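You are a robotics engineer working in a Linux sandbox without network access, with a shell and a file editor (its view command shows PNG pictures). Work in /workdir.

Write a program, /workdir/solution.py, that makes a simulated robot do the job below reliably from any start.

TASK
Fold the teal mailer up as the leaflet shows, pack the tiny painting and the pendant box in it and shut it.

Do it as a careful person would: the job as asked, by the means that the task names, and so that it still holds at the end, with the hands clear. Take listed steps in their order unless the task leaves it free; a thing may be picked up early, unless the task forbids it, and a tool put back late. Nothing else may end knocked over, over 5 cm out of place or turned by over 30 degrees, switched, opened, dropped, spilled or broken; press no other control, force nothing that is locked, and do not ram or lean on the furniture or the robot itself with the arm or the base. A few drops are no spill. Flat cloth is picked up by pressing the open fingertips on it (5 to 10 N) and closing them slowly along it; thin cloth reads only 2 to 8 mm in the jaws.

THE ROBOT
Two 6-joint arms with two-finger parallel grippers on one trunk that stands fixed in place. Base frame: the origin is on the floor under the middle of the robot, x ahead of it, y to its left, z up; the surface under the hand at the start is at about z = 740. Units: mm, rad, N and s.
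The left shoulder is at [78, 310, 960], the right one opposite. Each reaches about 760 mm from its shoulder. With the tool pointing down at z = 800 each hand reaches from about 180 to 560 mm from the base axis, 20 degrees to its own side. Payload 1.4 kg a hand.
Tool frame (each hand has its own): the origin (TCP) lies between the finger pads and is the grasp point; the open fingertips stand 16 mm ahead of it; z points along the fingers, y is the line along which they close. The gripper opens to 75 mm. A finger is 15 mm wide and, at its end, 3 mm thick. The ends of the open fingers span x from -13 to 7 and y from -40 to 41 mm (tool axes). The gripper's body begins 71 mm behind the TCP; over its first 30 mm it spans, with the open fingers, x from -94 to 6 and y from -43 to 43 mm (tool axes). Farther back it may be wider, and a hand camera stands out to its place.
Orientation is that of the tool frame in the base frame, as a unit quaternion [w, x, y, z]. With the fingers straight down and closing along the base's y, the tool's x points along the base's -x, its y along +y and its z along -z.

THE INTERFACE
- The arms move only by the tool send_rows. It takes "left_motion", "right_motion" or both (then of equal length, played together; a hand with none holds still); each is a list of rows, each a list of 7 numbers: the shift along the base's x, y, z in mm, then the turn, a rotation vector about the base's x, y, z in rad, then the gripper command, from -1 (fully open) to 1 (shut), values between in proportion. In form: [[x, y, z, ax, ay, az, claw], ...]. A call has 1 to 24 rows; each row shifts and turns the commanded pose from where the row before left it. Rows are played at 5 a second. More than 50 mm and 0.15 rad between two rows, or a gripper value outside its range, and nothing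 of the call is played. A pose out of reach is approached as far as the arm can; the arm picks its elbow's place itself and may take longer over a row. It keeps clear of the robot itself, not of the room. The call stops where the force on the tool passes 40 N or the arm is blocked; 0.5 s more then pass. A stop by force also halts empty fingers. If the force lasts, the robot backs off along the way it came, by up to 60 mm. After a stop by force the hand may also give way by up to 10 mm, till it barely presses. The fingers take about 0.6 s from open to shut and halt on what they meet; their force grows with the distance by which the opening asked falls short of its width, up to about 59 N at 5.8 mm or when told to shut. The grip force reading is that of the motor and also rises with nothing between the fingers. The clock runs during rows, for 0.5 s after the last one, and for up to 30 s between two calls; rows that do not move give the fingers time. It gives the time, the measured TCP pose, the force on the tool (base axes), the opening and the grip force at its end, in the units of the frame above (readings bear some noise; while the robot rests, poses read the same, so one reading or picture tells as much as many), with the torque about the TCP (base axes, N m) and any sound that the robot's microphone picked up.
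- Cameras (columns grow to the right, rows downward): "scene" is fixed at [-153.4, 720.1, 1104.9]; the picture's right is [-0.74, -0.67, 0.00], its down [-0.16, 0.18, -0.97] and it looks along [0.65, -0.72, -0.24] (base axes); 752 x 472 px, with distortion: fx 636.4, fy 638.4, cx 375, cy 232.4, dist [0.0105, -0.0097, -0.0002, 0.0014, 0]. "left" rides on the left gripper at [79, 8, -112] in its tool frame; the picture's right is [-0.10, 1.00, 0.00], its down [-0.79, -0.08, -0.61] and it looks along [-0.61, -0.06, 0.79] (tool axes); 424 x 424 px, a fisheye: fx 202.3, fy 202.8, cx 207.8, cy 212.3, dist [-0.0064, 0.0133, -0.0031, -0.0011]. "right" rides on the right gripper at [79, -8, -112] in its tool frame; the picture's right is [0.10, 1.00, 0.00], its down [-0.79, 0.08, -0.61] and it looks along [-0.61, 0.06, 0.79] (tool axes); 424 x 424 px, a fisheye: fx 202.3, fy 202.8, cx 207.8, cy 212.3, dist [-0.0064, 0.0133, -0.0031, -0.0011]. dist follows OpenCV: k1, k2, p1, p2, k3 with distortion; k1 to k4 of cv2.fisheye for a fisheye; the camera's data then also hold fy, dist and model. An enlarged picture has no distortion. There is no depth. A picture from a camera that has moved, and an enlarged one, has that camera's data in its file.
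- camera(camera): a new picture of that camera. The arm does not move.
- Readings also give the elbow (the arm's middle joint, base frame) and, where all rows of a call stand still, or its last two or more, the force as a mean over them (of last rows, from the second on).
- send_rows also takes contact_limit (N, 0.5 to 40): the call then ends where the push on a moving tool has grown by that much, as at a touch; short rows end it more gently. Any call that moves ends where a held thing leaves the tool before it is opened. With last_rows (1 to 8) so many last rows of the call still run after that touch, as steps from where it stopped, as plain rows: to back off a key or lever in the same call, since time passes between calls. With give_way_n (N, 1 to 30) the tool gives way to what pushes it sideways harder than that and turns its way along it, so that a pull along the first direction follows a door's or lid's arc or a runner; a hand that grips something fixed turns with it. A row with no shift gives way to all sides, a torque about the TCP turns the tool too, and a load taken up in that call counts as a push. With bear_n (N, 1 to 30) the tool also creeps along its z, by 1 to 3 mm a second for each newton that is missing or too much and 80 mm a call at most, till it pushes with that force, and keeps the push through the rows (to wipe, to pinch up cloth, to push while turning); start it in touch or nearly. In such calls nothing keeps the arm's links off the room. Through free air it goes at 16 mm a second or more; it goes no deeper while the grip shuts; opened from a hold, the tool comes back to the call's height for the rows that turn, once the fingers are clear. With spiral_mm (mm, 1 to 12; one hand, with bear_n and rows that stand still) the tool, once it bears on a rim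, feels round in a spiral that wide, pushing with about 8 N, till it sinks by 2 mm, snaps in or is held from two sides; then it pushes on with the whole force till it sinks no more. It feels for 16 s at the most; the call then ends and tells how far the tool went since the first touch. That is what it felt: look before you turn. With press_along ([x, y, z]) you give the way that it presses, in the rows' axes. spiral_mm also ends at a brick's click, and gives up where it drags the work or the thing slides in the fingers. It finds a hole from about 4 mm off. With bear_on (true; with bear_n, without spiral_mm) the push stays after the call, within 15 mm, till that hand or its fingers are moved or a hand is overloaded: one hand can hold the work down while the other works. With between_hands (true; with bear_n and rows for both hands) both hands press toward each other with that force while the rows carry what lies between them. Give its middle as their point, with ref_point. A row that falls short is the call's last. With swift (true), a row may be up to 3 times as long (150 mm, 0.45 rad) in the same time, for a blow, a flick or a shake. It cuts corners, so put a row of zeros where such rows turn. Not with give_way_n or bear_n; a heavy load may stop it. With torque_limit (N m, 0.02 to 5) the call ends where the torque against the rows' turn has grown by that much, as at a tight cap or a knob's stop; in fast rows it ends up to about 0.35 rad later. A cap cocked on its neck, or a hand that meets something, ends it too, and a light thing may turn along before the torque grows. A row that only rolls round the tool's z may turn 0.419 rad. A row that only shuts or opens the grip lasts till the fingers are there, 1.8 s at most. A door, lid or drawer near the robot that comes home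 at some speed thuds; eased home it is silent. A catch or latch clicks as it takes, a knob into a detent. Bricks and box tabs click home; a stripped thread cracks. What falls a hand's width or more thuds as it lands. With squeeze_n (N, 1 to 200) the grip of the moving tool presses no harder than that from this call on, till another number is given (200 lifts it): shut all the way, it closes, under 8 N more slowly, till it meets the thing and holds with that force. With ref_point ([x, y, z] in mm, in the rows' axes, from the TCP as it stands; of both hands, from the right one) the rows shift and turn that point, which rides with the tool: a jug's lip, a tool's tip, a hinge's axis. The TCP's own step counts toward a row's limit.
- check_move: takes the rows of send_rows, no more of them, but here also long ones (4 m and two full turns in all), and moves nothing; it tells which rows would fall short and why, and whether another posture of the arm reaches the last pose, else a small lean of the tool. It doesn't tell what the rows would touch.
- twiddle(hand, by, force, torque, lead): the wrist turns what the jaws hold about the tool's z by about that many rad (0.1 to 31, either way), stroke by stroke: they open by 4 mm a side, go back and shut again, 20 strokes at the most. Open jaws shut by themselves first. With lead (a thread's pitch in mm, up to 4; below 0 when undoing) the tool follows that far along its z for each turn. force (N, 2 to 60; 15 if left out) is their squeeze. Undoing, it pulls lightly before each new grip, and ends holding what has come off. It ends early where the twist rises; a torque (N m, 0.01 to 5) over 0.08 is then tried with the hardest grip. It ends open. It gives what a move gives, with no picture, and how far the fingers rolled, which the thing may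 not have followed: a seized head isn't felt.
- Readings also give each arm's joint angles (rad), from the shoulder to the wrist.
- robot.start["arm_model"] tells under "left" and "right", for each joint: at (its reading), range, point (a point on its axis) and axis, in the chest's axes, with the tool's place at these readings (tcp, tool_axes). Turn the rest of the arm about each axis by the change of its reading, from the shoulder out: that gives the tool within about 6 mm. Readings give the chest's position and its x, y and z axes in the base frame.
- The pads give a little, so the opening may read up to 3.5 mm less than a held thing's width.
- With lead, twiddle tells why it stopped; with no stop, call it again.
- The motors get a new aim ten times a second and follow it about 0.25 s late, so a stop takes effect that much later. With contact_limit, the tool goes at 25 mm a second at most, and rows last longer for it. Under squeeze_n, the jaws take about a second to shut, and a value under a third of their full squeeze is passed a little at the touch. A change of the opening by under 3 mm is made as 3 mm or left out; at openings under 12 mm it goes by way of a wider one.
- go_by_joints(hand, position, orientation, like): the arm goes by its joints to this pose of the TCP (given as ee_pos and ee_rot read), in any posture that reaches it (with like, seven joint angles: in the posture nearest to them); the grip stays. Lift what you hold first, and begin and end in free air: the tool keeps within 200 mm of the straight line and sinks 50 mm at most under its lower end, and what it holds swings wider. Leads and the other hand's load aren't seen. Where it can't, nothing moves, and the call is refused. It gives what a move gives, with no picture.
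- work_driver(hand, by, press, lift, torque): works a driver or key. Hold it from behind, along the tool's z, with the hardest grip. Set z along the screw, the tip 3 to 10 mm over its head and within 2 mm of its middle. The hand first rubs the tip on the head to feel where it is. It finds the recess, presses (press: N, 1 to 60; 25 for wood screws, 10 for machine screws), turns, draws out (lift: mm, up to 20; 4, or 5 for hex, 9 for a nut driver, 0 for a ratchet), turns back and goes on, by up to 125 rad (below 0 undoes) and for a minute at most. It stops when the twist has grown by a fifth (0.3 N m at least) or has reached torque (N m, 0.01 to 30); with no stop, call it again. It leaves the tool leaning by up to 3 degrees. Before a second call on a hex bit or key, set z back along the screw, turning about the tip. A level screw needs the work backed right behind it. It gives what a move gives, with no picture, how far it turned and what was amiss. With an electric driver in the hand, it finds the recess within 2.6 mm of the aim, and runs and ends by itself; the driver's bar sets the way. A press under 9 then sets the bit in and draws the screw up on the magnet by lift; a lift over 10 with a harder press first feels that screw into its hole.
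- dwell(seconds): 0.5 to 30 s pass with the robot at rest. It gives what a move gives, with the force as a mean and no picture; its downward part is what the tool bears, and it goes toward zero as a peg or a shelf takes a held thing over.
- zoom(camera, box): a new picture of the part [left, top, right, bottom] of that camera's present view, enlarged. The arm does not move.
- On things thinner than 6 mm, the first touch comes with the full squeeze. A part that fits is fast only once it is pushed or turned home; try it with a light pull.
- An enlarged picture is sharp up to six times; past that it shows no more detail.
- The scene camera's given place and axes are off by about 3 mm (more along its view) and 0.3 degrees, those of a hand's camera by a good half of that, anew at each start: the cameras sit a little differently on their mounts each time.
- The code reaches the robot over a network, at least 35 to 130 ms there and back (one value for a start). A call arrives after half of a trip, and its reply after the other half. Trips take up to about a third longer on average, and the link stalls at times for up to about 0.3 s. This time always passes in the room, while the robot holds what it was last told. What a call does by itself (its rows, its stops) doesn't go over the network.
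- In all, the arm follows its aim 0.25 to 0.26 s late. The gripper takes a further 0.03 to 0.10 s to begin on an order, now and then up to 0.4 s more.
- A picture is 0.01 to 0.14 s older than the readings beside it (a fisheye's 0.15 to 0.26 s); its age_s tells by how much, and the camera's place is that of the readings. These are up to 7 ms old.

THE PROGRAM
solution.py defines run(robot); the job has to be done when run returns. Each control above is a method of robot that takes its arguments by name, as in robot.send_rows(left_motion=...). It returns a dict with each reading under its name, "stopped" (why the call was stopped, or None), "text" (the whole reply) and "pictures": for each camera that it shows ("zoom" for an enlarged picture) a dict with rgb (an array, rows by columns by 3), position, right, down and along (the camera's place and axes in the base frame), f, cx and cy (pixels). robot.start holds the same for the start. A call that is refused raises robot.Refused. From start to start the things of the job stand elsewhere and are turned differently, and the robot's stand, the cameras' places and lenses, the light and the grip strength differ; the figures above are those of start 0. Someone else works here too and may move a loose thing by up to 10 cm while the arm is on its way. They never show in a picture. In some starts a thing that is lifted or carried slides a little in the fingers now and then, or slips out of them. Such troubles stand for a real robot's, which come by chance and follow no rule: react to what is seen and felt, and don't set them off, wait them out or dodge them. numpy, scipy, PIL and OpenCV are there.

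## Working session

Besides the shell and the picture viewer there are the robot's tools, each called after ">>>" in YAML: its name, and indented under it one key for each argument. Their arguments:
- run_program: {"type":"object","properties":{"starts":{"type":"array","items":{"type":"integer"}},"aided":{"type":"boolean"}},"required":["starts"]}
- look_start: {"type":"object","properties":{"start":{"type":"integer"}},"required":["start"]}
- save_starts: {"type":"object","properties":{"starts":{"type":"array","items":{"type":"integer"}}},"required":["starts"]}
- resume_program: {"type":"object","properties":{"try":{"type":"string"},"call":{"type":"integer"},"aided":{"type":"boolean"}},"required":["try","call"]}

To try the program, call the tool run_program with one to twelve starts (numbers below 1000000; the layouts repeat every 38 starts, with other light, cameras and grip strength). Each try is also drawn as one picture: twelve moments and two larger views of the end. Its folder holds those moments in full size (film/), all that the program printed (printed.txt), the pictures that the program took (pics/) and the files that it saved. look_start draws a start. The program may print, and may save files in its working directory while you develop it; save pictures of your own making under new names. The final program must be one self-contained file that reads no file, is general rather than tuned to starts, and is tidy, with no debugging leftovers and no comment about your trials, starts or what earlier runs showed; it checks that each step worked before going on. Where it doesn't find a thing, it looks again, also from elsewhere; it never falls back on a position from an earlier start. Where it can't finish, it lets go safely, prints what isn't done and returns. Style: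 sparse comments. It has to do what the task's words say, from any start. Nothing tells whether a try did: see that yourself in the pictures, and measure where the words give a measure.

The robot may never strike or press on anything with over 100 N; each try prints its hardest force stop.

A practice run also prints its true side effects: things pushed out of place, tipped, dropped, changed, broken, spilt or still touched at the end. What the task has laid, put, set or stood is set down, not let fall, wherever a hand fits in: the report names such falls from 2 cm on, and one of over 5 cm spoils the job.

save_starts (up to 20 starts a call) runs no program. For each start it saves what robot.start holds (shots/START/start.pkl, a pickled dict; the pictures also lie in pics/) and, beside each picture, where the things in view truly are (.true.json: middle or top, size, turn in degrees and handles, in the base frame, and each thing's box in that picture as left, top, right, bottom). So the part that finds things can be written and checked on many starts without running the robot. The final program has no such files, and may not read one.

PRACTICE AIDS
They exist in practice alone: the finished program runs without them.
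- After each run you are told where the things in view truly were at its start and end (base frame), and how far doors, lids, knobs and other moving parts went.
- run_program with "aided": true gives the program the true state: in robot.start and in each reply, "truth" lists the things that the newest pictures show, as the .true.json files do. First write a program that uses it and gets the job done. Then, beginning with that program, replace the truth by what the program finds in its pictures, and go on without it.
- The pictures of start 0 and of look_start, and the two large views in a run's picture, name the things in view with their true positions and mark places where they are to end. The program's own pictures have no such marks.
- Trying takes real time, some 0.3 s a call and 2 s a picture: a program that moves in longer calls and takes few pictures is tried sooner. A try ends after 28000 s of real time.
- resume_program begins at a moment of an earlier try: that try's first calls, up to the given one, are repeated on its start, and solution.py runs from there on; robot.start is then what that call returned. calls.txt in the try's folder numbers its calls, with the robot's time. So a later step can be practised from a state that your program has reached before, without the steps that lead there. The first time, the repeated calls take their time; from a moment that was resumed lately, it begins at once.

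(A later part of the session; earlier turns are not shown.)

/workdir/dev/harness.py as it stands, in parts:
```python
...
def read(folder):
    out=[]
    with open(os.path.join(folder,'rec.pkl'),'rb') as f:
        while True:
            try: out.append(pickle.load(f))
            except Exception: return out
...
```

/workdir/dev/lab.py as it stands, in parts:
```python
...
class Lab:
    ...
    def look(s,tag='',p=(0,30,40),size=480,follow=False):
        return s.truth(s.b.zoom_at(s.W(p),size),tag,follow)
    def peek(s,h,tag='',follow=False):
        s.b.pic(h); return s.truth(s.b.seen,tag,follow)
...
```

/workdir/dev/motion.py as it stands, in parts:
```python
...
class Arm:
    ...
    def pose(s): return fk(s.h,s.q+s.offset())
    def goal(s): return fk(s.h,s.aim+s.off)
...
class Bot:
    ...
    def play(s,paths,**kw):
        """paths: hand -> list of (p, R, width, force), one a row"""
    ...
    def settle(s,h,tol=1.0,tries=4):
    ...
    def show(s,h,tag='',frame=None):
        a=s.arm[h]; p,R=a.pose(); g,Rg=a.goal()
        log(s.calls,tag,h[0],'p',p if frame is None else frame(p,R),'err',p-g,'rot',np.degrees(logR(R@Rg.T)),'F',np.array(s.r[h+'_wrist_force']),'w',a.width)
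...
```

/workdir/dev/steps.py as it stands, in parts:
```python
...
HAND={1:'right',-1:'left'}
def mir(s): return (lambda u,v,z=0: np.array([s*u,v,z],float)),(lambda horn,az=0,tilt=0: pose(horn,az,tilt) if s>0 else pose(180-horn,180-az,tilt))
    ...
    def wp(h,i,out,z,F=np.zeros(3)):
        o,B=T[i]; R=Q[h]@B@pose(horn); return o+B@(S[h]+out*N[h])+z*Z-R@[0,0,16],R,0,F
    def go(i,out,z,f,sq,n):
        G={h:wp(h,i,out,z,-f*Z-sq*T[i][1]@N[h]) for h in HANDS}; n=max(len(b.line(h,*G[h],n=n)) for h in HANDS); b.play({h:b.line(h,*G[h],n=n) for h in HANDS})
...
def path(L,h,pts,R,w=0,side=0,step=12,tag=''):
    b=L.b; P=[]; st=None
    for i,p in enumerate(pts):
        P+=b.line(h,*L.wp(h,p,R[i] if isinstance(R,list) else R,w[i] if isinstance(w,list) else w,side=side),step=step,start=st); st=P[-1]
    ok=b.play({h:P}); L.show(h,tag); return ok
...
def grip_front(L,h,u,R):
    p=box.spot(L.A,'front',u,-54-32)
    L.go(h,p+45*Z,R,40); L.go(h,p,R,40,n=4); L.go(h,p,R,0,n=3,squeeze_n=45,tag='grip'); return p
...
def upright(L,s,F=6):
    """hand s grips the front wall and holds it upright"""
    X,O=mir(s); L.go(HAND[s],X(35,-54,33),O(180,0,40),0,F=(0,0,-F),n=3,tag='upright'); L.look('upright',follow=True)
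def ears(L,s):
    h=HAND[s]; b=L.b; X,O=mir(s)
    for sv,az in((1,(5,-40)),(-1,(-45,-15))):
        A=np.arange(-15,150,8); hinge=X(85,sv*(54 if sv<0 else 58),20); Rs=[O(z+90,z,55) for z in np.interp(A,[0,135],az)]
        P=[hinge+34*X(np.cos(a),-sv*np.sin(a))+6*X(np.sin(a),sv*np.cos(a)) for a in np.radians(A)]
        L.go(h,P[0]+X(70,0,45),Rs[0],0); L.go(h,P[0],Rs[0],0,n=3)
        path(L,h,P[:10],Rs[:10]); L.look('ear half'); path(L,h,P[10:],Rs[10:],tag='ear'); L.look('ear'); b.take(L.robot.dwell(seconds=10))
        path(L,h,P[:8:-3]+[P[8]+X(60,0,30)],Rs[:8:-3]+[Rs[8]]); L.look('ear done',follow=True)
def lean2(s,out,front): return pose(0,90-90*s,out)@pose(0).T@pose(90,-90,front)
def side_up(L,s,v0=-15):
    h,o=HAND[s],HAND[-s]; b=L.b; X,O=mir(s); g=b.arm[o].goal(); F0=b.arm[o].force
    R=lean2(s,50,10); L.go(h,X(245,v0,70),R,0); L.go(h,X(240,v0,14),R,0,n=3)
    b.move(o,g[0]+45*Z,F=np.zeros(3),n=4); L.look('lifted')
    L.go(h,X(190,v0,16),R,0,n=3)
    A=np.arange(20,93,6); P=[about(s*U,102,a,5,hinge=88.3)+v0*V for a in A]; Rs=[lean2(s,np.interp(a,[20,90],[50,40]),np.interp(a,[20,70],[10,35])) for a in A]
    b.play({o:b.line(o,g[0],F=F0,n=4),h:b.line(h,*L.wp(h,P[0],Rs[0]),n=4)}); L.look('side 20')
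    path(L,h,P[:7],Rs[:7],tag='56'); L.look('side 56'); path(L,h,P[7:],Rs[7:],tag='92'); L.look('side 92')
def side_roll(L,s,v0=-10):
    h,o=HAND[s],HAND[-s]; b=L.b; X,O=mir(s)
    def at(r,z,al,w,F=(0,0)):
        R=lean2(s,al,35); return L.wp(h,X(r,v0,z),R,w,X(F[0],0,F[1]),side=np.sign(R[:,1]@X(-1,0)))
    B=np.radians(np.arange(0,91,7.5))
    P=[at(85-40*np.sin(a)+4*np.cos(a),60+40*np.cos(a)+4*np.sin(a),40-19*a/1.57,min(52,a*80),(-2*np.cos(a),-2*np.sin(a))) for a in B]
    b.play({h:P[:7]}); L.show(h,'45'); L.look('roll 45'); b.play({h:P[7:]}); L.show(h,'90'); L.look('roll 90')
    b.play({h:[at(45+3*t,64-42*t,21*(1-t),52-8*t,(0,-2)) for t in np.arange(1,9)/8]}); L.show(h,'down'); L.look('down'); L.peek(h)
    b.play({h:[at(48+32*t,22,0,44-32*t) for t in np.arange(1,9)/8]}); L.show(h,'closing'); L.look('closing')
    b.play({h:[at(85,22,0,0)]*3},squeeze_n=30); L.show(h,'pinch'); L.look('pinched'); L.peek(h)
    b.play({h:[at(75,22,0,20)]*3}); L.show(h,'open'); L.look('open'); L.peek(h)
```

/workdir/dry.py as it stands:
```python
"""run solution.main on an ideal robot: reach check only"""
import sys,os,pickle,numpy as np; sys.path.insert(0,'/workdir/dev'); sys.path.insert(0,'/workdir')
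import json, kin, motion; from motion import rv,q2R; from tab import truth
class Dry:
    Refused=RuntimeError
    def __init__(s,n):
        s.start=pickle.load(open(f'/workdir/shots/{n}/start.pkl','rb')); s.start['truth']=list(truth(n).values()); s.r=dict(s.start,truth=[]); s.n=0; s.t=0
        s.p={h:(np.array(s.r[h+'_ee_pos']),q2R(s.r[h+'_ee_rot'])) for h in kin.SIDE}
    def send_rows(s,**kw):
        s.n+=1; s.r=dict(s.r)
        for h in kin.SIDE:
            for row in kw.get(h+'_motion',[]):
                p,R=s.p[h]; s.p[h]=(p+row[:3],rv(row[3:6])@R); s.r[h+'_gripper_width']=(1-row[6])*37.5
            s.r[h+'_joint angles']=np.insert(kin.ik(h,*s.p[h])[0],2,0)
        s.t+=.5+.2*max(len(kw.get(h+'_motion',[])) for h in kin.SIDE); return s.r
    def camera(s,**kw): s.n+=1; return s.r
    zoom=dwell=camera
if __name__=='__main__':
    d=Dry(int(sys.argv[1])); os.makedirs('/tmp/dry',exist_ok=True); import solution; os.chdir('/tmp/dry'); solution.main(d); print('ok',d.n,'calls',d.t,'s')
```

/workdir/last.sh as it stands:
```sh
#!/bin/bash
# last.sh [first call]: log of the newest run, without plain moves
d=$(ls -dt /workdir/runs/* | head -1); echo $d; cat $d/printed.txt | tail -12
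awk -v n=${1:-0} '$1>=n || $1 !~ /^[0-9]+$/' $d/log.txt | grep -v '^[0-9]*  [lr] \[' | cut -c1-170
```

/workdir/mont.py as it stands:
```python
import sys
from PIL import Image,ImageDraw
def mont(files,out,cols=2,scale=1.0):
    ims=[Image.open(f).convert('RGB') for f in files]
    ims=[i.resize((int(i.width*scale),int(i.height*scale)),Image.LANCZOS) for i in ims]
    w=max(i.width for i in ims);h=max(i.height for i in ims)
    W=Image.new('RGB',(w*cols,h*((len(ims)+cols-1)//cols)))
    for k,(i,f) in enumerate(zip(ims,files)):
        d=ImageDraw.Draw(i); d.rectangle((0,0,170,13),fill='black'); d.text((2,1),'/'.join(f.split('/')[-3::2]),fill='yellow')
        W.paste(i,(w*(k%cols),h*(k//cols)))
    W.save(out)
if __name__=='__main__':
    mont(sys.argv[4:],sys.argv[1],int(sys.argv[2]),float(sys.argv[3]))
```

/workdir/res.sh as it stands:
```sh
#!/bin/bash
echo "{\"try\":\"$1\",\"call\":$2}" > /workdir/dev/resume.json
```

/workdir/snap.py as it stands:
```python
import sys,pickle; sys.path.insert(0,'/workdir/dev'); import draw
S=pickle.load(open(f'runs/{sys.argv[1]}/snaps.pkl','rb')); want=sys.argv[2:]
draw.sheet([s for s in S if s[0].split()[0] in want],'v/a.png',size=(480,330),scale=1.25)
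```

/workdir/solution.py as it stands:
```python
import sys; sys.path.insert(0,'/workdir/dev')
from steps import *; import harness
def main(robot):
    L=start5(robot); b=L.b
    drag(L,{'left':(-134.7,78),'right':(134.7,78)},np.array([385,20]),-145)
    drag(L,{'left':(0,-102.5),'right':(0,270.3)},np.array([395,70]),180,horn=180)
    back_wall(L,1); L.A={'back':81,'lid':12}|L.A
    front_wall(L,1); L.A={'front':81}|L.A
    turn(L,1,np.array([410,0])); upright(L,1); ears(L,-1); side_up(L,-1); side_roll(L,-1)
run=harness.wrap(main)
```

View /workdir/v/a.png

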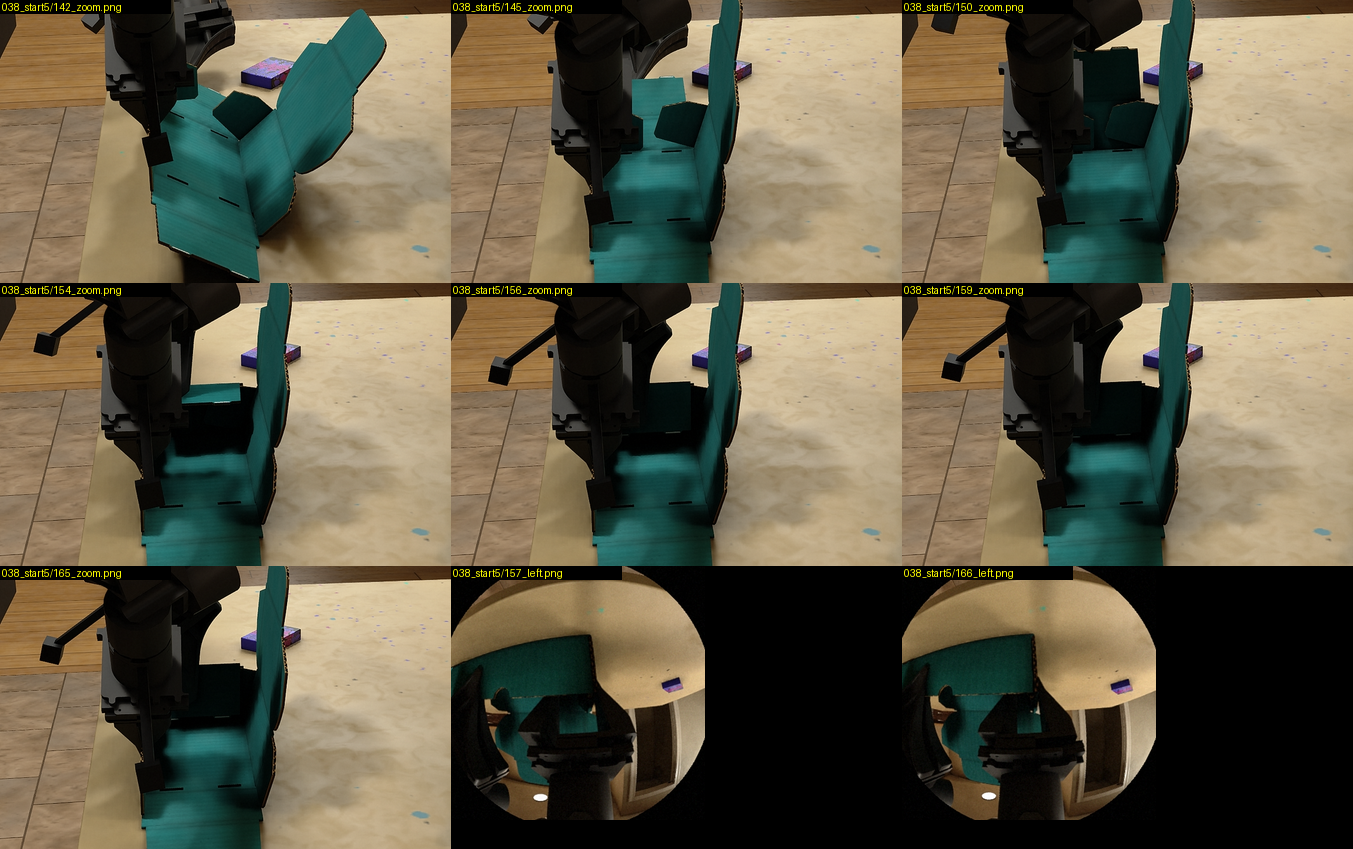

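```bash
cd /workdir
python3 - <<'EOF'
s=open('dev/steps.py').read()
s=s[:s.index("    b.play({h:[at(48+32*t")]+'''    b.play({h:[at(48+14*t,22,0,44-14*t,(0,-1)) for t in np.arange(1,5)/4]}); L.show(h,'closing'); L.look('closing')
def release(L,h,d):
    p=L.at(h); R=L.B.T@L.b.arm[h].goal()[1]; L.go(h,p,R,30,n=3); L.go(h,p+d,R,30)
def press_ears(L,s):
    h=HAND[s]; b=L.b; X,O=mir(s); R=O(180,0,55)
    L.go(h,X(72,0,85),R,64); L.go(h,X(72,0,55),R,64,n=3,tag='on ears'); L.look('on ears')
    L.go(h,X(72,0,48),R,60,F=(0,0,-5),n=3,tag='touch'); L.look('touch')
    L.go(h,X(72,0,43),R,34,F=(0,0,-8),n=6,tag='pulled'); L.look('pulled'); L.peek(h)
def latch(L,s,v0=-10):
    h=HAND[s]; b=L.b; X,O=mir(s); R=lean2(s,0,35)
    L.go(h,X(83,v0,22),R,14,n=4); L.look('14'); L.go(h,X(85,v0,22),R,0,n=3,squeeze_n=30,tag='pinch'); L.look('pinched'); L.peek(h)
    L.go(h,X(80,v0,22),R,30,n=3,tag='open'); L.look('open')
'''
s=s.replace("path(L,h,P[:10],Rs[:10]); L.look('ear half'); path(L,h,P[10:],Rs[10:],tag='ear')","path(L,h,P,Rs,tag='ear')")
open('dev/steps.py','w').write(s)
s=open('solution.py').read()
s=s.replace("ears(L,-1); side_up(L,-1); side_roll(L,-1)","""ears(L,-1)
    release(L,'right',np.array([60,0,70])); L.go('right',(200,-60,120),pose(180,0,40),0); L.look('free',follow=True); L.A={'front':81}|L.A
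    X,O=mir(-1); L.go('left',X(100,-60,110),O(180,0,40),40); grip_front(L,'left',-35,O(180,0,40)); upright(L,-1); ears(L,1)
    side_up(L,1); side_roll(L,1); release(L,'left',np.array([-20,0,60])); press_ears(L,-1); latch(L,1); release(L,'left',np.array([-20,0,60])); L.look('end')""")
open('solution.py','w').write(s)
EOF
python3 dry.py 5; ./res.sh 037_start5 78
```

```text
ok 163 calls 200.89999999999998 s
```

>>> resume_program:
  try: "037_start5"
  call: 78
  aided: true

```text
start 5: the program ran to its end; ended at 297 s after 85 calls; force stops 0; side effects: post box right side is still touched; post box right inner is still touched; picture: runs/039_start5/film.png
truly, at the start (base frame, mm): teal mailer middle [424.0, -20.0, 741.0], turned -95.0 degrees; tiny painting middle [520.0, 312.0, 748.0], turned -130.0 degrees; teal mailer inside top [428.0, -20.0, 743.0], turned -95.0 degrees; pendant box middle [666.0, -204.0, 749.0], turned -121.0 degrees; teal mailer right inner wall middle [408.0, -202.0, 741.0], turned to 0.0 degrees (shut 90.0, open 0.0); teal mailer right wall top middle [411.0, -170.0, 741.0], turned to 0.0 degrees (shut 90.0, open 0.0); teal mailer left inner wall middle [440.0, 162.0, 741.0], turned to 0.0 degrees (shut 90.0, open 0.0); teal mailer right front ear middle [333.0, -121.0, 741.0], turned to -0.0 degrees (shut 90.0, open 0.0); teal mailer right outer wall middle [414.0, -137.0, 741.0], turned to -0.0 degrees (shut 90.0, open 0.0); teal mailer left wall top middle [437.0, 130.0, 741.0], turned to 0.0 degrees (shut 90.0, open 0.0); teal mailer left front ear middle [352.0, 96.0, 741.0], turned to -0.0 degrees (shut 90.0, open 0.0)
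truly, at the end (base frame, mm): teal mailer middle [405.0, 7.0, 741.0], turned -88.0 degrees; tiny painting middle [520.0, 312.0, 748.0], turned -130.0 degrees; pendant box middle [666.0, -204.0, 749.0], turned -121.0 degrees; teal mailer right inner wall middle [407.0, -65.0, 780.0], turned to 107.2 degrees (shut 90.0, open 0.0); teal mailer right outer wall middle [407.0, -83.0, 771.0], turned to 88.3 degrees (shut 90.0, open 0.0); teal mailer right front ear middle [373.0, -80.0, 773.0], turned to 89.2 degrees (shut 90.0, open 0.0); teal mailer right wall top middle [407.0, -81.0, 803.0], turned to 45.2 degrees (shut 90.0, open 0.0); teal mailer right back ear middle [440.0, -78.0, 772.0], turned to 89.2 degrees (shut 90.0, open 0.0); teal mailer left lid wing middle [456.0, 107.0, 853.0], turned to 0.0 degrees (shut 90.0, open 0.0); teal mailer left back ear middle [435.0, 95.0, 772.0], turned to 83.7 degrees (shut 90.0, open 0.0); teal mailer front wall middle [347.0, 5.0, 770.0], turned to 82.4 degrees (shut 90.0, open 0.0); teal mailer left front ear middle [368.0, 94.0, 773.0], turned to 82.4 degrees (shut 90.0, open 0.0); teal mailer right lid wing middle [462.0, -90.0, 853.0], turned to 0.0 degrees (shut 90.0, open 0.0); teal mailer back wall middle [461.0, 8.0, 771.0], turned to 84.3 degrees (shut 90.0, open 0.0); teal mailer lid middle [459.0, 8.0, 852.0], turned to 11.3 degrees (shut 90.0, open 0.0); teal mailer left outer wall middle [401.0, 124.0, 742.0], turned to 0.3 degrees (shut 90.0, open 0.0)
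truly, parts that move: teal mailer right inner wall turns from 90 (shut) to 0 (open) degrees: 0 at the start, 0 to 123.7 on the way, 107.2 at the end; teal mailer right wall top turns from 90 (shut) to 0 (open) degrees: 0 at the start, 0 to 66.4 on the way, 45.2 at the end; teal mailer left inner wall turns from 90 (shut) to 0 (open) degrees: 0 at the start, 0 to 0 on the way, -0 at the end; teal mailer right front ear turns from 90 (shut) to 0 (open) degrees: -0 at the start, -0.8 to 139.8 on the way, 89.2 at the end; teal mailer right outer wall turns from 90 (shut) to 0 (open) degrees: -0 at the start, -0 to 90.5 on the way, 88.3 at the end; teal mailer left wall top turns from 90 (shut) to 0 (open) degrees: 0 at the start, 0 to 0 on the way, -0 at the end; teal mailer left front ear turns from 90 (shut) to 0 (open) degrees: -0 at the start, -0.8 to 143.5 on the way, 82.4 at the end; teal mailer lid turns from 90 (shut) to 0 (open) degrees: 10.9 at the start, 10.9 to 11.3 on the way, 11.3 at the end
```

```bash
cd /workdir && ./last.sh 79; ls runs/039_start5/pics | grep png | tr '\n' ' '
```

```text
/workdir/runs/039_start5
81 grip r [ 39.6 -57.5  29.5] err [ 4.6  0.9 -3.7] F [ 0.3 -0.1  1.3] w 2.2
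83     turned ([414.0, 1.0, 748.0], -91.0, 7) back=76 front=82 lid=11
84 upright r [ 39.9 -57.5  25.5] err [ 4.9 -3.5 -7.5] F [-0.2 -2.4  3.8] w 2.2
85     upright ([408.0, -1.0, 743.0], -90.0, 1) back=76 front=91 lid=11
88 ear l [-62.6  30.4  16.8] err [-2.  -3.2 -3.2] F [-2.  -1.1  1.2] w 0.0
89     ear ([406.0, -2.0, 742.0], -90.0, 0) back=73 bearL=142 front=92 lid=11
92     ear done ([406.0, -2.0, 742.0], -90.0, 0) back=73 bearL=85 front=92
95 ear l [-63.2 -25.6  19.8] err [-2.7  3.9 -0.2] F [-1.   0.4 -0.4] w 0.0
96     ear ([406.0, -3.0, 742.0], -90.0, 0) back=73 bearL=85 fearL=142 front=92
99     ear done ([406.0, -2.0, 742.0], -90.0, 0) back=73 bearL=85 fearL=85 front=92
103     free ([407.0, -3.0, 741.0], -89.0, 0) bearL=85 fearL=85 front=82
107 grip l [-35.3 -58.2  30.4] err [-0.3  0.  -2.9] F [-0.8 -0.2  1.4] w 2.2
108 upright l [-35.2 -57.3  29.2] err [-0.2 -3.3 -3.8] F [-0.9 -2.5  4.3] w 2.2
109     upright ([405.0, -5.0, 741.0], -89.0, 0) back=73 bearL=85 fearL=85 front=91 lid=11
112 ear r [62.6 31.3 18.2] err [ 2.1 -2.3 -1.8] F [ 1.6 -0.7  2.3] w 0.0
113     ear ([404.0, -4.0, 741.0], -90.0, 0) back=74 bearL=85 bearR=136 fearL=85 front=91 lid=11
116     ear done ([405.0, -3.0, 741.0], -90.0, 0) back=74 bearL=85 bearR=80 fearL=85 front=91
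119 ear r [ 65.3 -25.7  19.9] err [ 4.7  3.9 -0.1] F [1.1 0.9 0.3] w 0.0
120     ear ([405.0, -3.0, 741.0], -90.0, 0) back=74 bearL=85 bearR=80 fearL=85 fearR=138 front=91
123     ear done ([405.0, -3.0, 741.0], -90.0, 0) back=74 bearL=85 bearR=80 fearL=85 fearR=83 front=91
127     lifted ([407.0, -4.0, 766.0], -89.0, 26) back=73 bearL=85 fearL=85 fearR=83 front=63 lid=11
130     side 20 ([403.0, 8.0, 741.0], -88.0, 0) back=73 bearL=85 bearR=80 fearL=85 fearR=83 front=92 innerR=7 lid=11 outerR=13 topR=8
131 56 r [153.2 -19.5  81. ] err [ 3.7 -4.5 -2.3] F [ 2.2  1.3 -0.9] w 0.0
132     side 56 ([403.0, 8.0, 741.0], -88.0, 0) back=73 bearL=85 bearR=80 fearL=85 fearR=87 front=91 innerR=8 outerR=42 topR=9
133 92 r [ 90.4 -12.8 105.9] err [0.7 2.2 2.3] F [ 1.7 -1.   1. ] w 0.0
134     side 92 ([403.0, 8.0, 741.0], -88.0, 0) back=73 bearL=85 bearR=86 fearL=85 fearR=89 front=91 innerR=6 outerR=81 topR=7
135 45 r [ 53.5  -7.5 100.2] err [-6.   2.5  9.1] F [ 1.8 -2.   3.7] w 51.8
136     roll 45 ([404.0, 8.0, 741.0], -88.0, 0) back=73 bearL=85 bearR=92 fearL=85 fearR=90 front=92 innerR=14 outerR=90 topR=26
137 90 r [38.6 -8.3 71.6] err [-6.4  1.7  7.6] F [-0.6 -1.7  1.8] w 52.0
138     roll 90 ([404.0, 8.0, 741.0], -88.0, 0) back=74 bearL=85 bearR=95 fearL=85 fearR=89 front=92 innerR=19 outerR=88 topR=66
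139 down r [36.3 -3.9 30. ] err [-11.7   6.1   8. ] F [-1.1 -2.2  3.5] w 43.2
140     down ([404.0, 8.0, 741.0], -88.0, 0) back=74 bearL=85 bearR=91 fearL=85 fearR=90 front=92 innerR=85 outerR=89 topR=53
141      ([404.0, 8.0, 741.0], -88.0, 0) back=74 bearL=85 bearR=91 fearL=85 fearR=90 front=92 innerR=86 outerR=89 topR=53
142 closing r [48.3 -3.7 29.9] err [-13.7   6.3   7.9] F [-2.9  1.3 -0.9] w 30.2
143     closing ([404.0, 8.0, 741.0], -88.0, 0) back=74 bearL=85 bearR=89 fearL=85 fearR=89 front=92 innerR=104 outerR=89 topR=47
STOP stopped in row 1 (right hand): the held thing left the tool; the commanded pose is now the measured one
147 on ears l [-75.8  -1.   53.7] err [-3.8 -1.  -1.3] F [-0.4  0.6  1.3] w 64.3
148     on ears ([404.0, 6.0, 742.0], -88.0, 0) back=75 bearL=85 bearR=89 fearL=85 fearR=89 front=82 innerR=107 outerR=89 topR=44
149 touch l [-72.5  -0.6  50.2] err [-0.5 -0.6  2.2] F [-0.7 -1.5  7.7] w 59.6
150     touch ([404.0, 6.0, 742.0], -88.0, 0) back=75 bearL=91 bearR=89 fearL=85 fearR=89 front=82 innerR=107 outerR=89 topR=44
151 pulled l [-72.2   4.9  46.4] err [-0.2  4.9  3.4] F [-0.7 -1.5 11.7] w 33.8
152     pulled ([404.0, 6.0, 742.0], -88.0, 0) back=75 bearL=92 bearR=89 fearL=85 fearR=89 front=82 innerR=107 outerR=89 topR=44
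153      ([404.0, 6.0, 742.0], -88.0, 0) back=75 bearL=92 bearR=89 fearL=85 fearR=89 front=82 innerR=107 outerR=89 topR=44
155     14 ([404.0, 7.0, 741.0], -89.0, 0) back=76 bearL=93 bearR=89 fearL=85 fearR=90 front=82 innerR=117 outerR=90 topR=49
156 pinch r [72.4 -3.2 28.4] err [-12.6   6.8   6.4] F [-0.6  0.4  0.6] w 11.0
157     pinched ([404.0, 7.0, 741.0], -89.0, 0) back=77 bearL=93 bearR=90 fearL=85 fearR=90 front=82 innerR=123 outerR=90 topR=51
158      ([404.0, 7.0, 741.0], -89.0, 0) back=77 bearL=93 bearR=90 fearL=85 fearR=90 front=82 innerR=124 outerR=90 topR=52
159 open r [66.  -0.6 27.8] err [-14.    9.4   5.8] F [ 1.5 -0.8  0.9] w 30.1
160     open ([405.0, 6.0, 741.0], -88.0, 0) back=86 bearL=89 bearR=89 fearL=85 fearR=89 front=82 innerR=107 outerR=88 topR=45
163     end ([405.0, 7.0, 741.0], -88.0, 0) back=84 bearL=84 bearR=89 fearL=82 fearR=89 front=82 innerR=107 lid=11 outerR=88 topR=45
108_zoom.png 114_zoom.png 116_zoom.png 121_zoom.png 125_zoom.png 130_zoom.png 134_zoom.png 138_zoom.png 145_zoom.png 150_zoom.png 154_zoom.png 158_zoom.png 162_zoom.png 166_zoom.png 169_zoom.png 171_zoom.png 174_zoom.png 176_zoom.png 178_zoom.png 180_zoom.png 181_right.png 183_zoom.png 188_zoom.png 190_zoom.png 193_zoom.png 194_left.png 196_zoom.png 198_zoom.png 199_right.png 201_zoom.png 204_zoom.png 
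```

```bash
cd /workdir && p=runs/039_start5/pics; python3 mont.py v/a.png 3 0.6 $p/{178,183,188,193,198,204}_zoom.png $p/194_left.png $p/{181,199}_right.png
```

```text
(no output)
```

View /workdir/v/a.png

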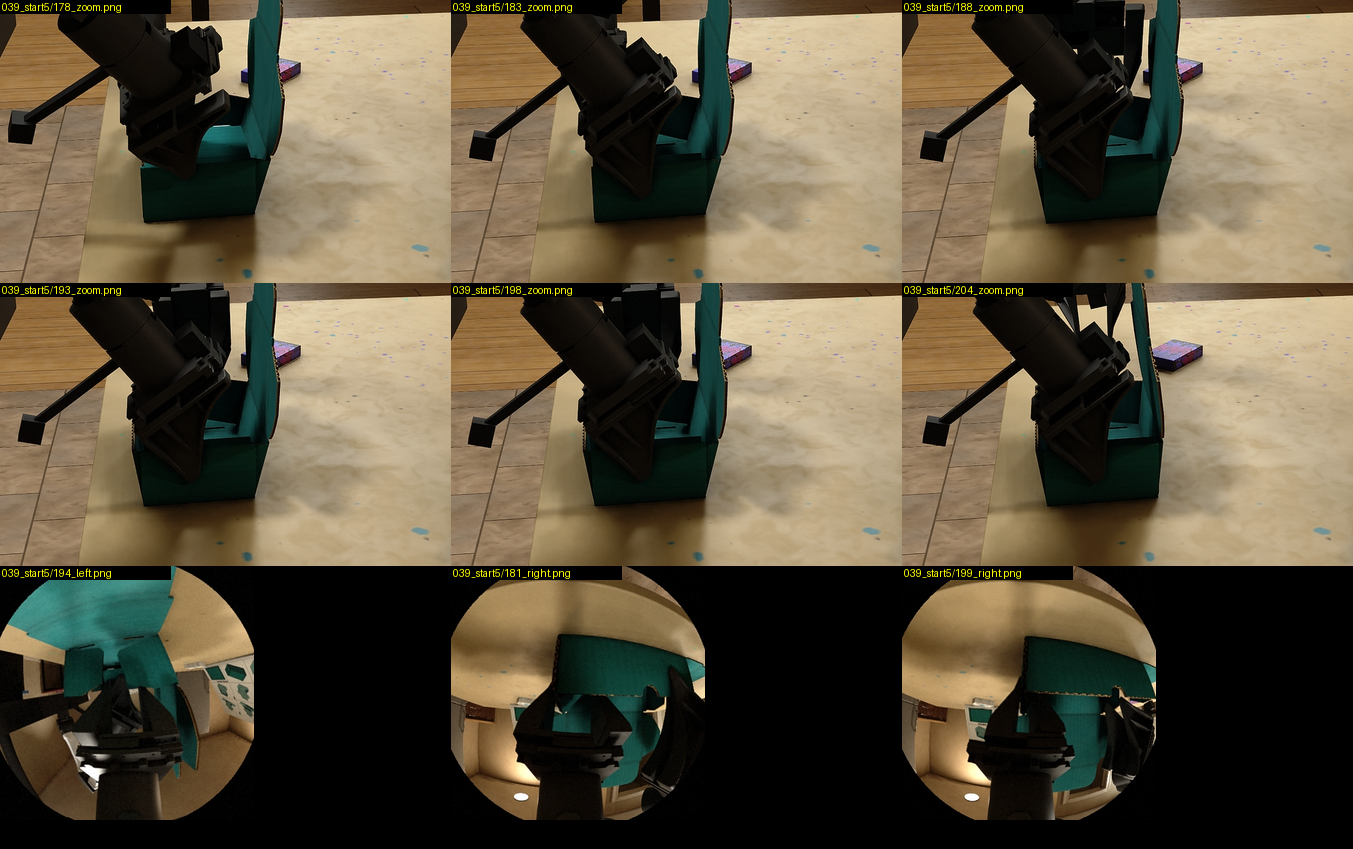

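```bash
cd /workdir && python3 - <<'EOF'
s=open('solution.py').read()
s=s.replace("latch(L,1); release(L,'left',np.array([-20,0,60])); L.look('end')","latch(L,1); latch(L,1); latch(L,1); release(L,'left',np.array([-20,0,60])); L.look('end')")
open('solution.py','w').write(s)
EOF
./res.sh 039_start5 160
```

```text
(no output)
```

>>> resume_program:
  try: "039_start5"
  call: 160
  aided: true

```text
start 5: the program ran to its end; ended at 307 s after 17 calls; force stops 0; side effects: post box right side is still touched; post box right inner is still touched; picture: runs/040_start5/film.png
truly, at the start (base frame, mm): teal mailer middle [424.0, -20.0, 741.0], turned -95.0 degrees; tiny painting middle [520.0, 312.0, 748.0], turned -130.0 degrees; teal mailer inside top [428.0, -20.0, 743.0], turned -95.0 degrees; pendant box middle [666.0, -204.0, 749.0], turned -121.0 degrees; teal mailer right inner wall middle [408.0, -202.0, 741.0], turned to 0.0 degrees (shut 90.0, open 0.0); teal mailer right wall top middle [411.0, -170.0, 741.0], turned to 0.0 degrees (shut 90.0, open 0.0); teal mailer left inner wall middle [440.0, 162.0, 741.0], turned to 0.0 degrees (shut 90.0, open 0.0); teal mailer right front ear middle [333.0, -121.0, 741.0], turned to -0.0 degrees (shut 90.0, open 0.0); teal mailer right outer wall middle [414.0, -137.0, 741.0], turned to -0.0 degrees (shut 90.0, open 0.0); teal mailer left wall top middle [437.0, 130.0, 741.0], turned to 0.0 degrees (shut 90.0, open 0.0); teal mailer left front ear middle [352.0, 96.0, 741.0], turned to -0.0 degrees (shut 90.0, open 0.0)
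truly, at the end (base frame, mm): teal mailer middle [405.0, 8.0, 741.0], turned -89.0 degrees; tiny painting middle [520.0, 312.0, 748.0], turned -130.0 degrees; teal mailer inside top [409.0, 8.0, 743.0], turned -89.0 degrees; pendant box middle [666.0, -204.0, 749.0], turned -121.0 degrees; teal mailer right inner wall middle [406.0, -63.0, 780.0], turned to 101.6 degrees (shut 90.0, open 0.0); teal mailer right outer wall middle [407.0, -81.0, 771.0], turned to 88.0 degrees (shut 90.0, open 0.0); teal mailer right wall top middle [407.0, -79.0, 803.0], turned to 50.5 degrees (shut 90.0, open 0.0); teal mailer right front ear middle [373.0, -78.0, 772.0], turned to 89.1 degrees (shut 90.0, open 0.0); teal mailer right back ear middle [440.0, -76.0, 772.0], turned to 89.2 degrees (shut 90.0, open 0.0); teal mailer left lid wing middle [457.0, 108.0, 853.0], turned to 0.0 degrees (shut 90.0, open 0.0); teal mailer left back ear middle [436.0, 96.0, 772.0], turned to 84.8 degrees (shut 90.0, open 0.0); teal mailer front wall middle [347.0, 7.0, 770.0], turned to 82.7 degrees (shut 90.0, open 0.0); teal mailer left front ear middle [368.0, 95.0, 772.0], turned to 82.5 degrees (shut 90.0, open 0.0); teal mailer right lid wing middle [461.0, -89.0, 853.0], turned to 0.0 degrees (shut 90.0, open 0.0); teal mailer back wall middle [461.0, 10.0, 771.0], turned to 84.3 degrees (shut 90.0, open 0.0); teal mailer lid middle [459.0, 9.0, 852.0], turned to 11.4 degrees (shut 90.0, open 0.0)
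truly, parts that move: teal mailer right inner wall turns from 90 (shut) to 0 (open) degrees: 0 at the start, 0 to 123.7 on the way, 101.6 at the end; teal mailer right wall top turns from 90 (shut) to 0 (open) degrees: 0 at the start, 0 to 66.4 on the way, 50.5 at the end; teal mailer left inner wall turns from 90 (shut) to 0 (open) degrees: 0 at the start, 0 to 0 on the way, -0 at the end; teal mailer right front ear turns from 90 (shut) to 0 (open) degrees: -0 at the start, -0.8 to 139.8 on the way, 89.1 at the end; teal mailer right outer wall turns from 90 (shut) to 0 (open) degrees: -0 at the start, -0 to 90.5 on the way, 88 at the end; teal mailer left wall top turns from 90 (shut) to 0 (open) degrees: 0 at the start, 0 to 0 on the way, -0 at the end; teal mailer left front ear turns from 90 (shut) to 0 (open) degrees: -0 at the start, -0.8 to 143.5 on the way, 82.5 at the end; teal mailer lid turns from 90 (shut) to 0 (open) degrees: 10.9 at the start, 10.9 to 11.4 on the way, 11.4 at the end
```

```bash
cd /workdir && ./last.sh 159; ls runs/040_start5/pics | grep png | tr '\n' ' '
```

```text
/workdir/runs/040_start5
STOP stopped in row 1 (right hand): the held thing left the tool; the commanded pose is now the measured one
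159 open r [66.  -0.6 27.8] err [-14.    9.4   5.8] F [ 1.5 -0.8  0.9] w 30.1
160     open ([405.0, 6.0, 741.0], -88.0, 0) back=86 bearL=89 bearR=89 fearL=85 fearR=89 front=82 innerR=107 outerR=88 topR=45
162     14 ([405.0, 7.0, 741.0], -88.0, 0) back=86 bearL=89 bearR=90 fearL=85 fearR=90 front=82 innerR=118 outerR=90 topR=55
163 pinch r [72.3 -0.9 26.6] err [-12.7   9.1   4.6] F [-4.2  2.8 -0.2] w 8.5
164     pinched ([405.0, 8.0, 741.0], -88.0, 0) back=86 bearL=88 bearR=90 fearL=85 fearR=90 front=82 innerR=121 outerR=90 topR=59
165      ([405.0, 8.0, 741.0], -88.0, 0) back=86 bearL=88 bearR=90 fearL=85 fearR=90 front=82 innerR=121 outerR=90 topR=59
166 open r [64.6  0.4 28.6] err [-15.4  10.4   6.6] F [ 2.3 -1.4  2. ] w 29.9
167     open ([405.0, 8.0, 741.0], -88.0, 0) back=86 bearL=88 bearR=89 fearL=85 fearR=89 front=82 innerR=102 outerR=88 topR=51
169     14 ([405.0, 8.0, 741.0], -88.0, 0) back=86 bearL=88 bearR=90 fearL=85 fearR=90 front=82 innerR=117 outerR=90 topR=56
170 pinch r [72.6 -0.3 26.4] err [-12.4   9.7   4.4] F [-3.9  2.2  0.1] w 8.5
171     pinched ([405.0, 8.0, 741.0], -89.0, 0) back=86 bearL=89 bearR=90 fearL=85 fearR=90 front=83 innerR=120 outerR=90 topR=59
172      ([405.0, 8.0, 741.0], -89.0, 0) back=86 bearL=89 bearR=90 fearL=85 fearR=90 front=83 innerR=120 outerR=90 topR=59
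173 open r [64.3  0.4 28.5] err [-15.7  10.4   6.5] F [ 2.  -1.7  1.8] w 29.9
174     open ([405.0, 8.0, 741.0], -89.0, 0) back=86 bearL=89 bearR=89 fearL=85 fearR=89 front=83 innerR=102 outerR=88 topR=50
177     end ([405.0, 8.0, 741.0], -89.0, 0) back=84 bearL=85 bearR=89 fearL=82 fearR=89 front=83 innerR=102 lid=11 outerR=88 topR=50
202_zoom.png 204_zoom.png 206_zoom.png 207_right.png 209_zoom.png 211_zoom.png 213_zoom.png 214_right.png 216_zoom.png 220_zoom.png 
```

```bash
cd /workdir
python3 - <<'EOF'
s=open('dev/steps.py').read()
s=s.replace("""    b.play({h:[at(45+3*t""","""def side_down(L,s,v0=-10):
    h,o=HAND[s],HAND[-s]; b=L.b; X,O=mir(s)
    def at(r,z,al,w,F=(0,0)):
        R=lean2(s,al,35); return L.wp(h,X(r,v0,z),R,w,X(F[0],0,F[1]),side=np.sign(R[:,1]@X(-1,0)))
    b.play({h:[at(45+3*t,64-16*t,21-8*t,52-3*t,(0,-2)) for t in np.arange(1,5)/4]}); L.show(h,'110'); L.look('110')
    b.play({h:[at(48+4*t,48-30*t,13*(1-t),49-7*t,(0,-2)) for t in np.arange(1,7)/6]}); L.show(h,'down'); L.look('down')
    b.play({h:[at(52+14*t,20,0,42-14*t,(1,-1)) for t in np.arange(1,5)/4]}); L.show(h,'closing'); L.look('closing')
def unused():
    b.play({h:[at(45+3*t""")
i=s.index('def press_ears'); j=s.index('def latch')
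s=s[:i]+'''def press_ears(L,s):
    h=HAND[s]; b=L.b; X,O=mir(s); R=O(180,0,55)
    L.go(h,X(74,0,85),R,75); L.go(h,X(74,0,62),R,75,n=3); b.settle(h); L.show(h,'on ears')
    L.go(h,X(74,0,54),R,75,F=(0,0,-9),n=4,tag='touch'); L.look('touch')
    L.go(h,X(74,0,52),R,60,F=(0,0,-10),n=4,tag='pulled'); L.look('pulled')
    L.go(h,X(74,0,50),R,46,F=(0,0,-10),n=4,tag='pulled'); L.look('pulled'); L.peek(h)
'''+s[j:]
open('dev/steps.py','w').write(s)
s=open('solution.py').read()
s=s.replace("latch(L,1); latch(L,1); latch(L,1);","side_down(L,1); latch(L,1);")
open('solution.py','w').write(s)
EOF
python3 dry.py 5; ./res.sh 039_start5 138
```

```text
ok 169 calls 205.7 s
```

>>> resume_program:
  try: "039_start5"
  call: 138
  aided: true

```text
start 5: the program ran to its end; ended at 305 s after 31 calls; force stops 0; side effects: post box right side is still touched; post box right inner is still touched; picture: runs/041_start5/film.png
truly, at the start (base frame, mm): teal mailer middle [424.0, -20.0, 741.0], turned -95.0 degrees; tiny painting middle [520.0, 312.0, 748.0], turned -130.0 degrees; teal mailer inside top [428.0, -20.0, 743.0], turned -95.0 degrees; pendant box middle [666.0, -204.0, 749.0], turned -121.0 degrees; teal mailer right inner wall middle [408.0, -202.0, 741.0], turned to 0.0 degrees (shut 90.0, open 0.0); teal mailer right wall top middle [411.0, -170.0, 741.0], turned to 0.0 degrees (shut 90.0, open 0.0); teal mailer left inner wall middle [440.0, 162.0, 741.0], turned to 0.0 degrees (shut 90.0, open 0.0); teal mailer right front ear middle [333.0, -121.0, 741.0], turned to -0.0 degrees (shut 90.0, open 0.0); teal mailer right outer wall middle [414.0, -137.0, 741.0], turned to -0.0 degrees (shut 90.0, open 0.0); teal mailer left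 wall top middle [437.0, 130.0, 741.0], turned to 0.0 degrees (shut 90.0, open 0.0); teal mailer left front ear middle [352.0, 96.0, 741.0], turned to -0.0 degrees (shut 90.0, open 0.0)
truly, at the end (base frame, mm): teal mailer middle [402.0, -3.0, 741.0], turned -89.0 degrees; tiny painting middle [520.0, 312.0, 748.0], turned -130.0 degrees; teal mailer inside top [406.0, -3.0, 743.0], turned -89.0 degrees; pendant box middle [666.0, -204.0, 749.0], turned -121.0 degrees; teal mailer right inner wall middle [403.0, -74.0, 779.0], turned to 101.7 degrees (shut 90.0, open 0.0); teal mailer right outer wall middle [403.0, -92.0, 771.0], turned to 88.9 degrees (shut 90.0, open 0.0); teal mailer right front ear middle [370.0, -89.0, 772.0], turned to 89.3 degrees (shut 90.0, open 0.0); teal mailer right wall top middle [403.0, -90.0, 803.0], turned to 52.1 degrees (shut 90.0, open 0.0); teal mailer right back ear middle [440.0, -88.0, 774.0], turned to 89.2 degrees (shut 90.0, open 0.0); teal mailer left lid wing middle [467.0, 96.0, 852.0], turned to 0.0 degrees (shut 90.0, open 0.0); teal mailer front wall middle [345.0, -4.0, 771.0], turned to 84.1 degrees (shut 90.0, open 0.0); teal mailer tuck flap middle [471.0, -2.0, 930.0], turned to -1.2 degrees (shut 90.0, open 0.0); teal mailer lid middle [469.0, -2.0, 852.0], turned to 11.2 degrees (shut 90.0, open 0.0); teal mailer back wall middle [462.0, -2.0, 771.0], turned to 77.9 degrees (shut 90.0, open 0.0); teal mailer right lid wing middle [471.0, -101.0, 852.0], turned to 0.0 degrees (shut 90.0, open 0.0); teal mailer left back ear middle [438.0, 90.0, 774.0], turned to 71.4 degrees (shut 90.0, open 0.0)
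truly, parts that move: teal mailer right inner wall turns from 90 (shut) to 0 (open) degrees: 0 at the start, 0 to 123.3 on the way, 101.7 at the end; teal mailer right wall top turns from 90 (shut) to 0 (open) degrees: 0 at the start, 0 to 73.8 on the way, 52.1 at the end; teal mailer left inner wall turns from 90 (shut) to 0 (open) degrees: 0 at the start, 0 to 0 on the way, -0 at the end; teal mailer right front ear turns from 90 (shut) to 0 (open) degrees: -0 at the start, -0.8 to 139.8 on the way, 89.3 at the end; teal mailer right outer wall turns from 90 (shut) to 0 (open) degrees: -0 at the start, -0 to 90.5 on the way, 88.9 at the end; teal mailer left wall top turns from 90 (shut) to 0 (open) degrees: 0 at the start, 0 to 0 on the way, 0 at the end; teal mailer left front ear turns from 90 (shut) to 0 (open) degrees: -0 at the start, -0.8 to 143.5 on the way, 71.4 at the end; teal mailer lid turns from 90 (shut) to 0 (open) degrees: 10.9 at the start, 10.9 to 11.2 on the way, 11.2 at the end
```

```bash
cd /workdir && ./last.sh 138; ls runs/041_start5/pics | grep png | tr '\n' ' '
```

```text
/workdir/runs/041_start5
138     roll 90 ([404.0, 8.0, 741.0], -88.0, 0) back=74 bearL=85 bearR=95 fearL=85 fearR=89 front=92 innerR=19 outerR=88 topR=66
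146 on ears l [-73.6   1.1  63.5] err [0.4 1.1 1.5] F [ 0.4  2.2 -1.6] w 74.7
147 touch l [-77.1  -6.4  50. ] err [-3.1 -6.4 -4. ] F [-0.7 -1.6 10.3] w 74.5
148     touch ([403.0, 8.0, 741.0], -88.0, 0) bearL=87 bearR=90 fearL=85 fearR=89 front=83 innerR=19 outerR=85 topR=72
149 pulled l [-78.6  -6.1  47.6] err [-4.6 -6.1 -4.4] F [ 0.1 -0.3 10.2] w 59.6
150     pulled ([403.0, 8.0, 741.0], -88.0, 0) bearL=84 bearR=90 fearL=83 fearR=89 front=89 innerR=19 outerR=85 topR=72
151 pulled l [-78.9  -7.   45.7] err [-4.9 -7.  -4.3] F [-1.1 -0.9 12.7] w 45.4
152     pulled ([403.0, 8.0, 741.0], -88.0, 0) bearL=83 bearR=89 fearL=81 fearR=89 front=93 innerR=18 outerR=85 topR=74
153      ([403.0, 8.0, 741.0], -88.0, 0) bearL=83 bearR=89 fearL=81 fearR=89 front=93 innerR=18 outerR=85 topR=74
154 110 r [37.3 -4.9 64.7] err [-10.7   5.1  16.7] F [ 4.  -5.5  9.7] w 49.0
155     110 ([403.0, 8.0, 741.0], -88.0, 0) bearL=83 bearR=89 fearL=81 fearR=89 front=93 innerR=25 outerR=85 topR=73
156 down r [38.8 -3.9 26.1] err [-13.2   6.1   8.1] F [ 0.1 -0.4  3.4] w 43.2
157     down ([404.0, 8.0, 741.0], -88.0, 0) back=76 bearL=83 bearR=89 fearL=83 fearR=89 front=92 innerR=84 outerR=88 topR=58
STOP stopped in row 4 (right hand): the held thing left the tool; the commanded pose is now the measured one
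158 closing r [52.5 -6.1 25.8] err [0. 0. 0.] F [-0.2 -0.8  2.8] w 27.5
159     closing ([402.0, 7.0, 741.0], -89.0, 0) back=76 bearL=82 bearR=89 fearL=82 fearR=90 front=92 innerR=105 outerR=89 topR=50
161     14 ([401.0, 1.0, 742.0], -89.0, 0) back=77 bearL=77 bearR=89 fearL=78 fearR=90 front=85 innerR=115 outerR=90 topR=53
162 pinch r [81.8 -7.4 24.5] err [-3.2  2.6  2.5] F [-2.4  0.7 -1.1] w 9.2
163     pinched ([401.0, -1.0, 742.0], -89.0, 0) back=78 bearL=75 bearR=90 fearL=75 fearR=90 front=85 innerR=123 outerR=90 topR=55
164      ([401.0, -1.0, 742.0], -89.0, 0) back=78 bearL=75 bearR=90 fearL=75 fearR=90 front=85 innerR=123 outerR=90 topR=55
165 open r [74.9 -5.3 25.9] err [-5.1  4.7  3.9] F [ 1.5 -0.9  1.2] w 30.1
166     open ([402.0, -3.0, 741.0], -89.0, 0) back=78 bearL=71 bearR=89 fearL=71 fearR=89 front=84 innerR=102 outerR=89 topR=52
169     end ([402.0, -3.0, 741.0], -89.0, 0) back=78 bearL=71 bearR=89 fearR=89 front=84 innerR=102 lid=11 outerR=89 topR=52
179_zoom.png 189_zoom.png 192_zoom.png 194_zoom.png 195_left.png 197_zoom.png 199_zoom.png 201_zoom.png 203_zoom.png 205_zoom.png 206_right.png 208_zoom.png 211_zoom.png 
```

```bash
cd /workdir && p=runs/041_start5/pics; python3 mont.py v/a.png 3 0.6 $p/{189,194,197}_zoom.png;  python3 mont.py v/b.png 2 1.6 $p/195_left.png $p/206_right.png; python3 snap.py 041_start5 152; cp v/a.png v/c.png; python3 mont.py v/a.png 3 0.6 $p/{189,194,197}_zoom.png
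```

```text
(no output)
```

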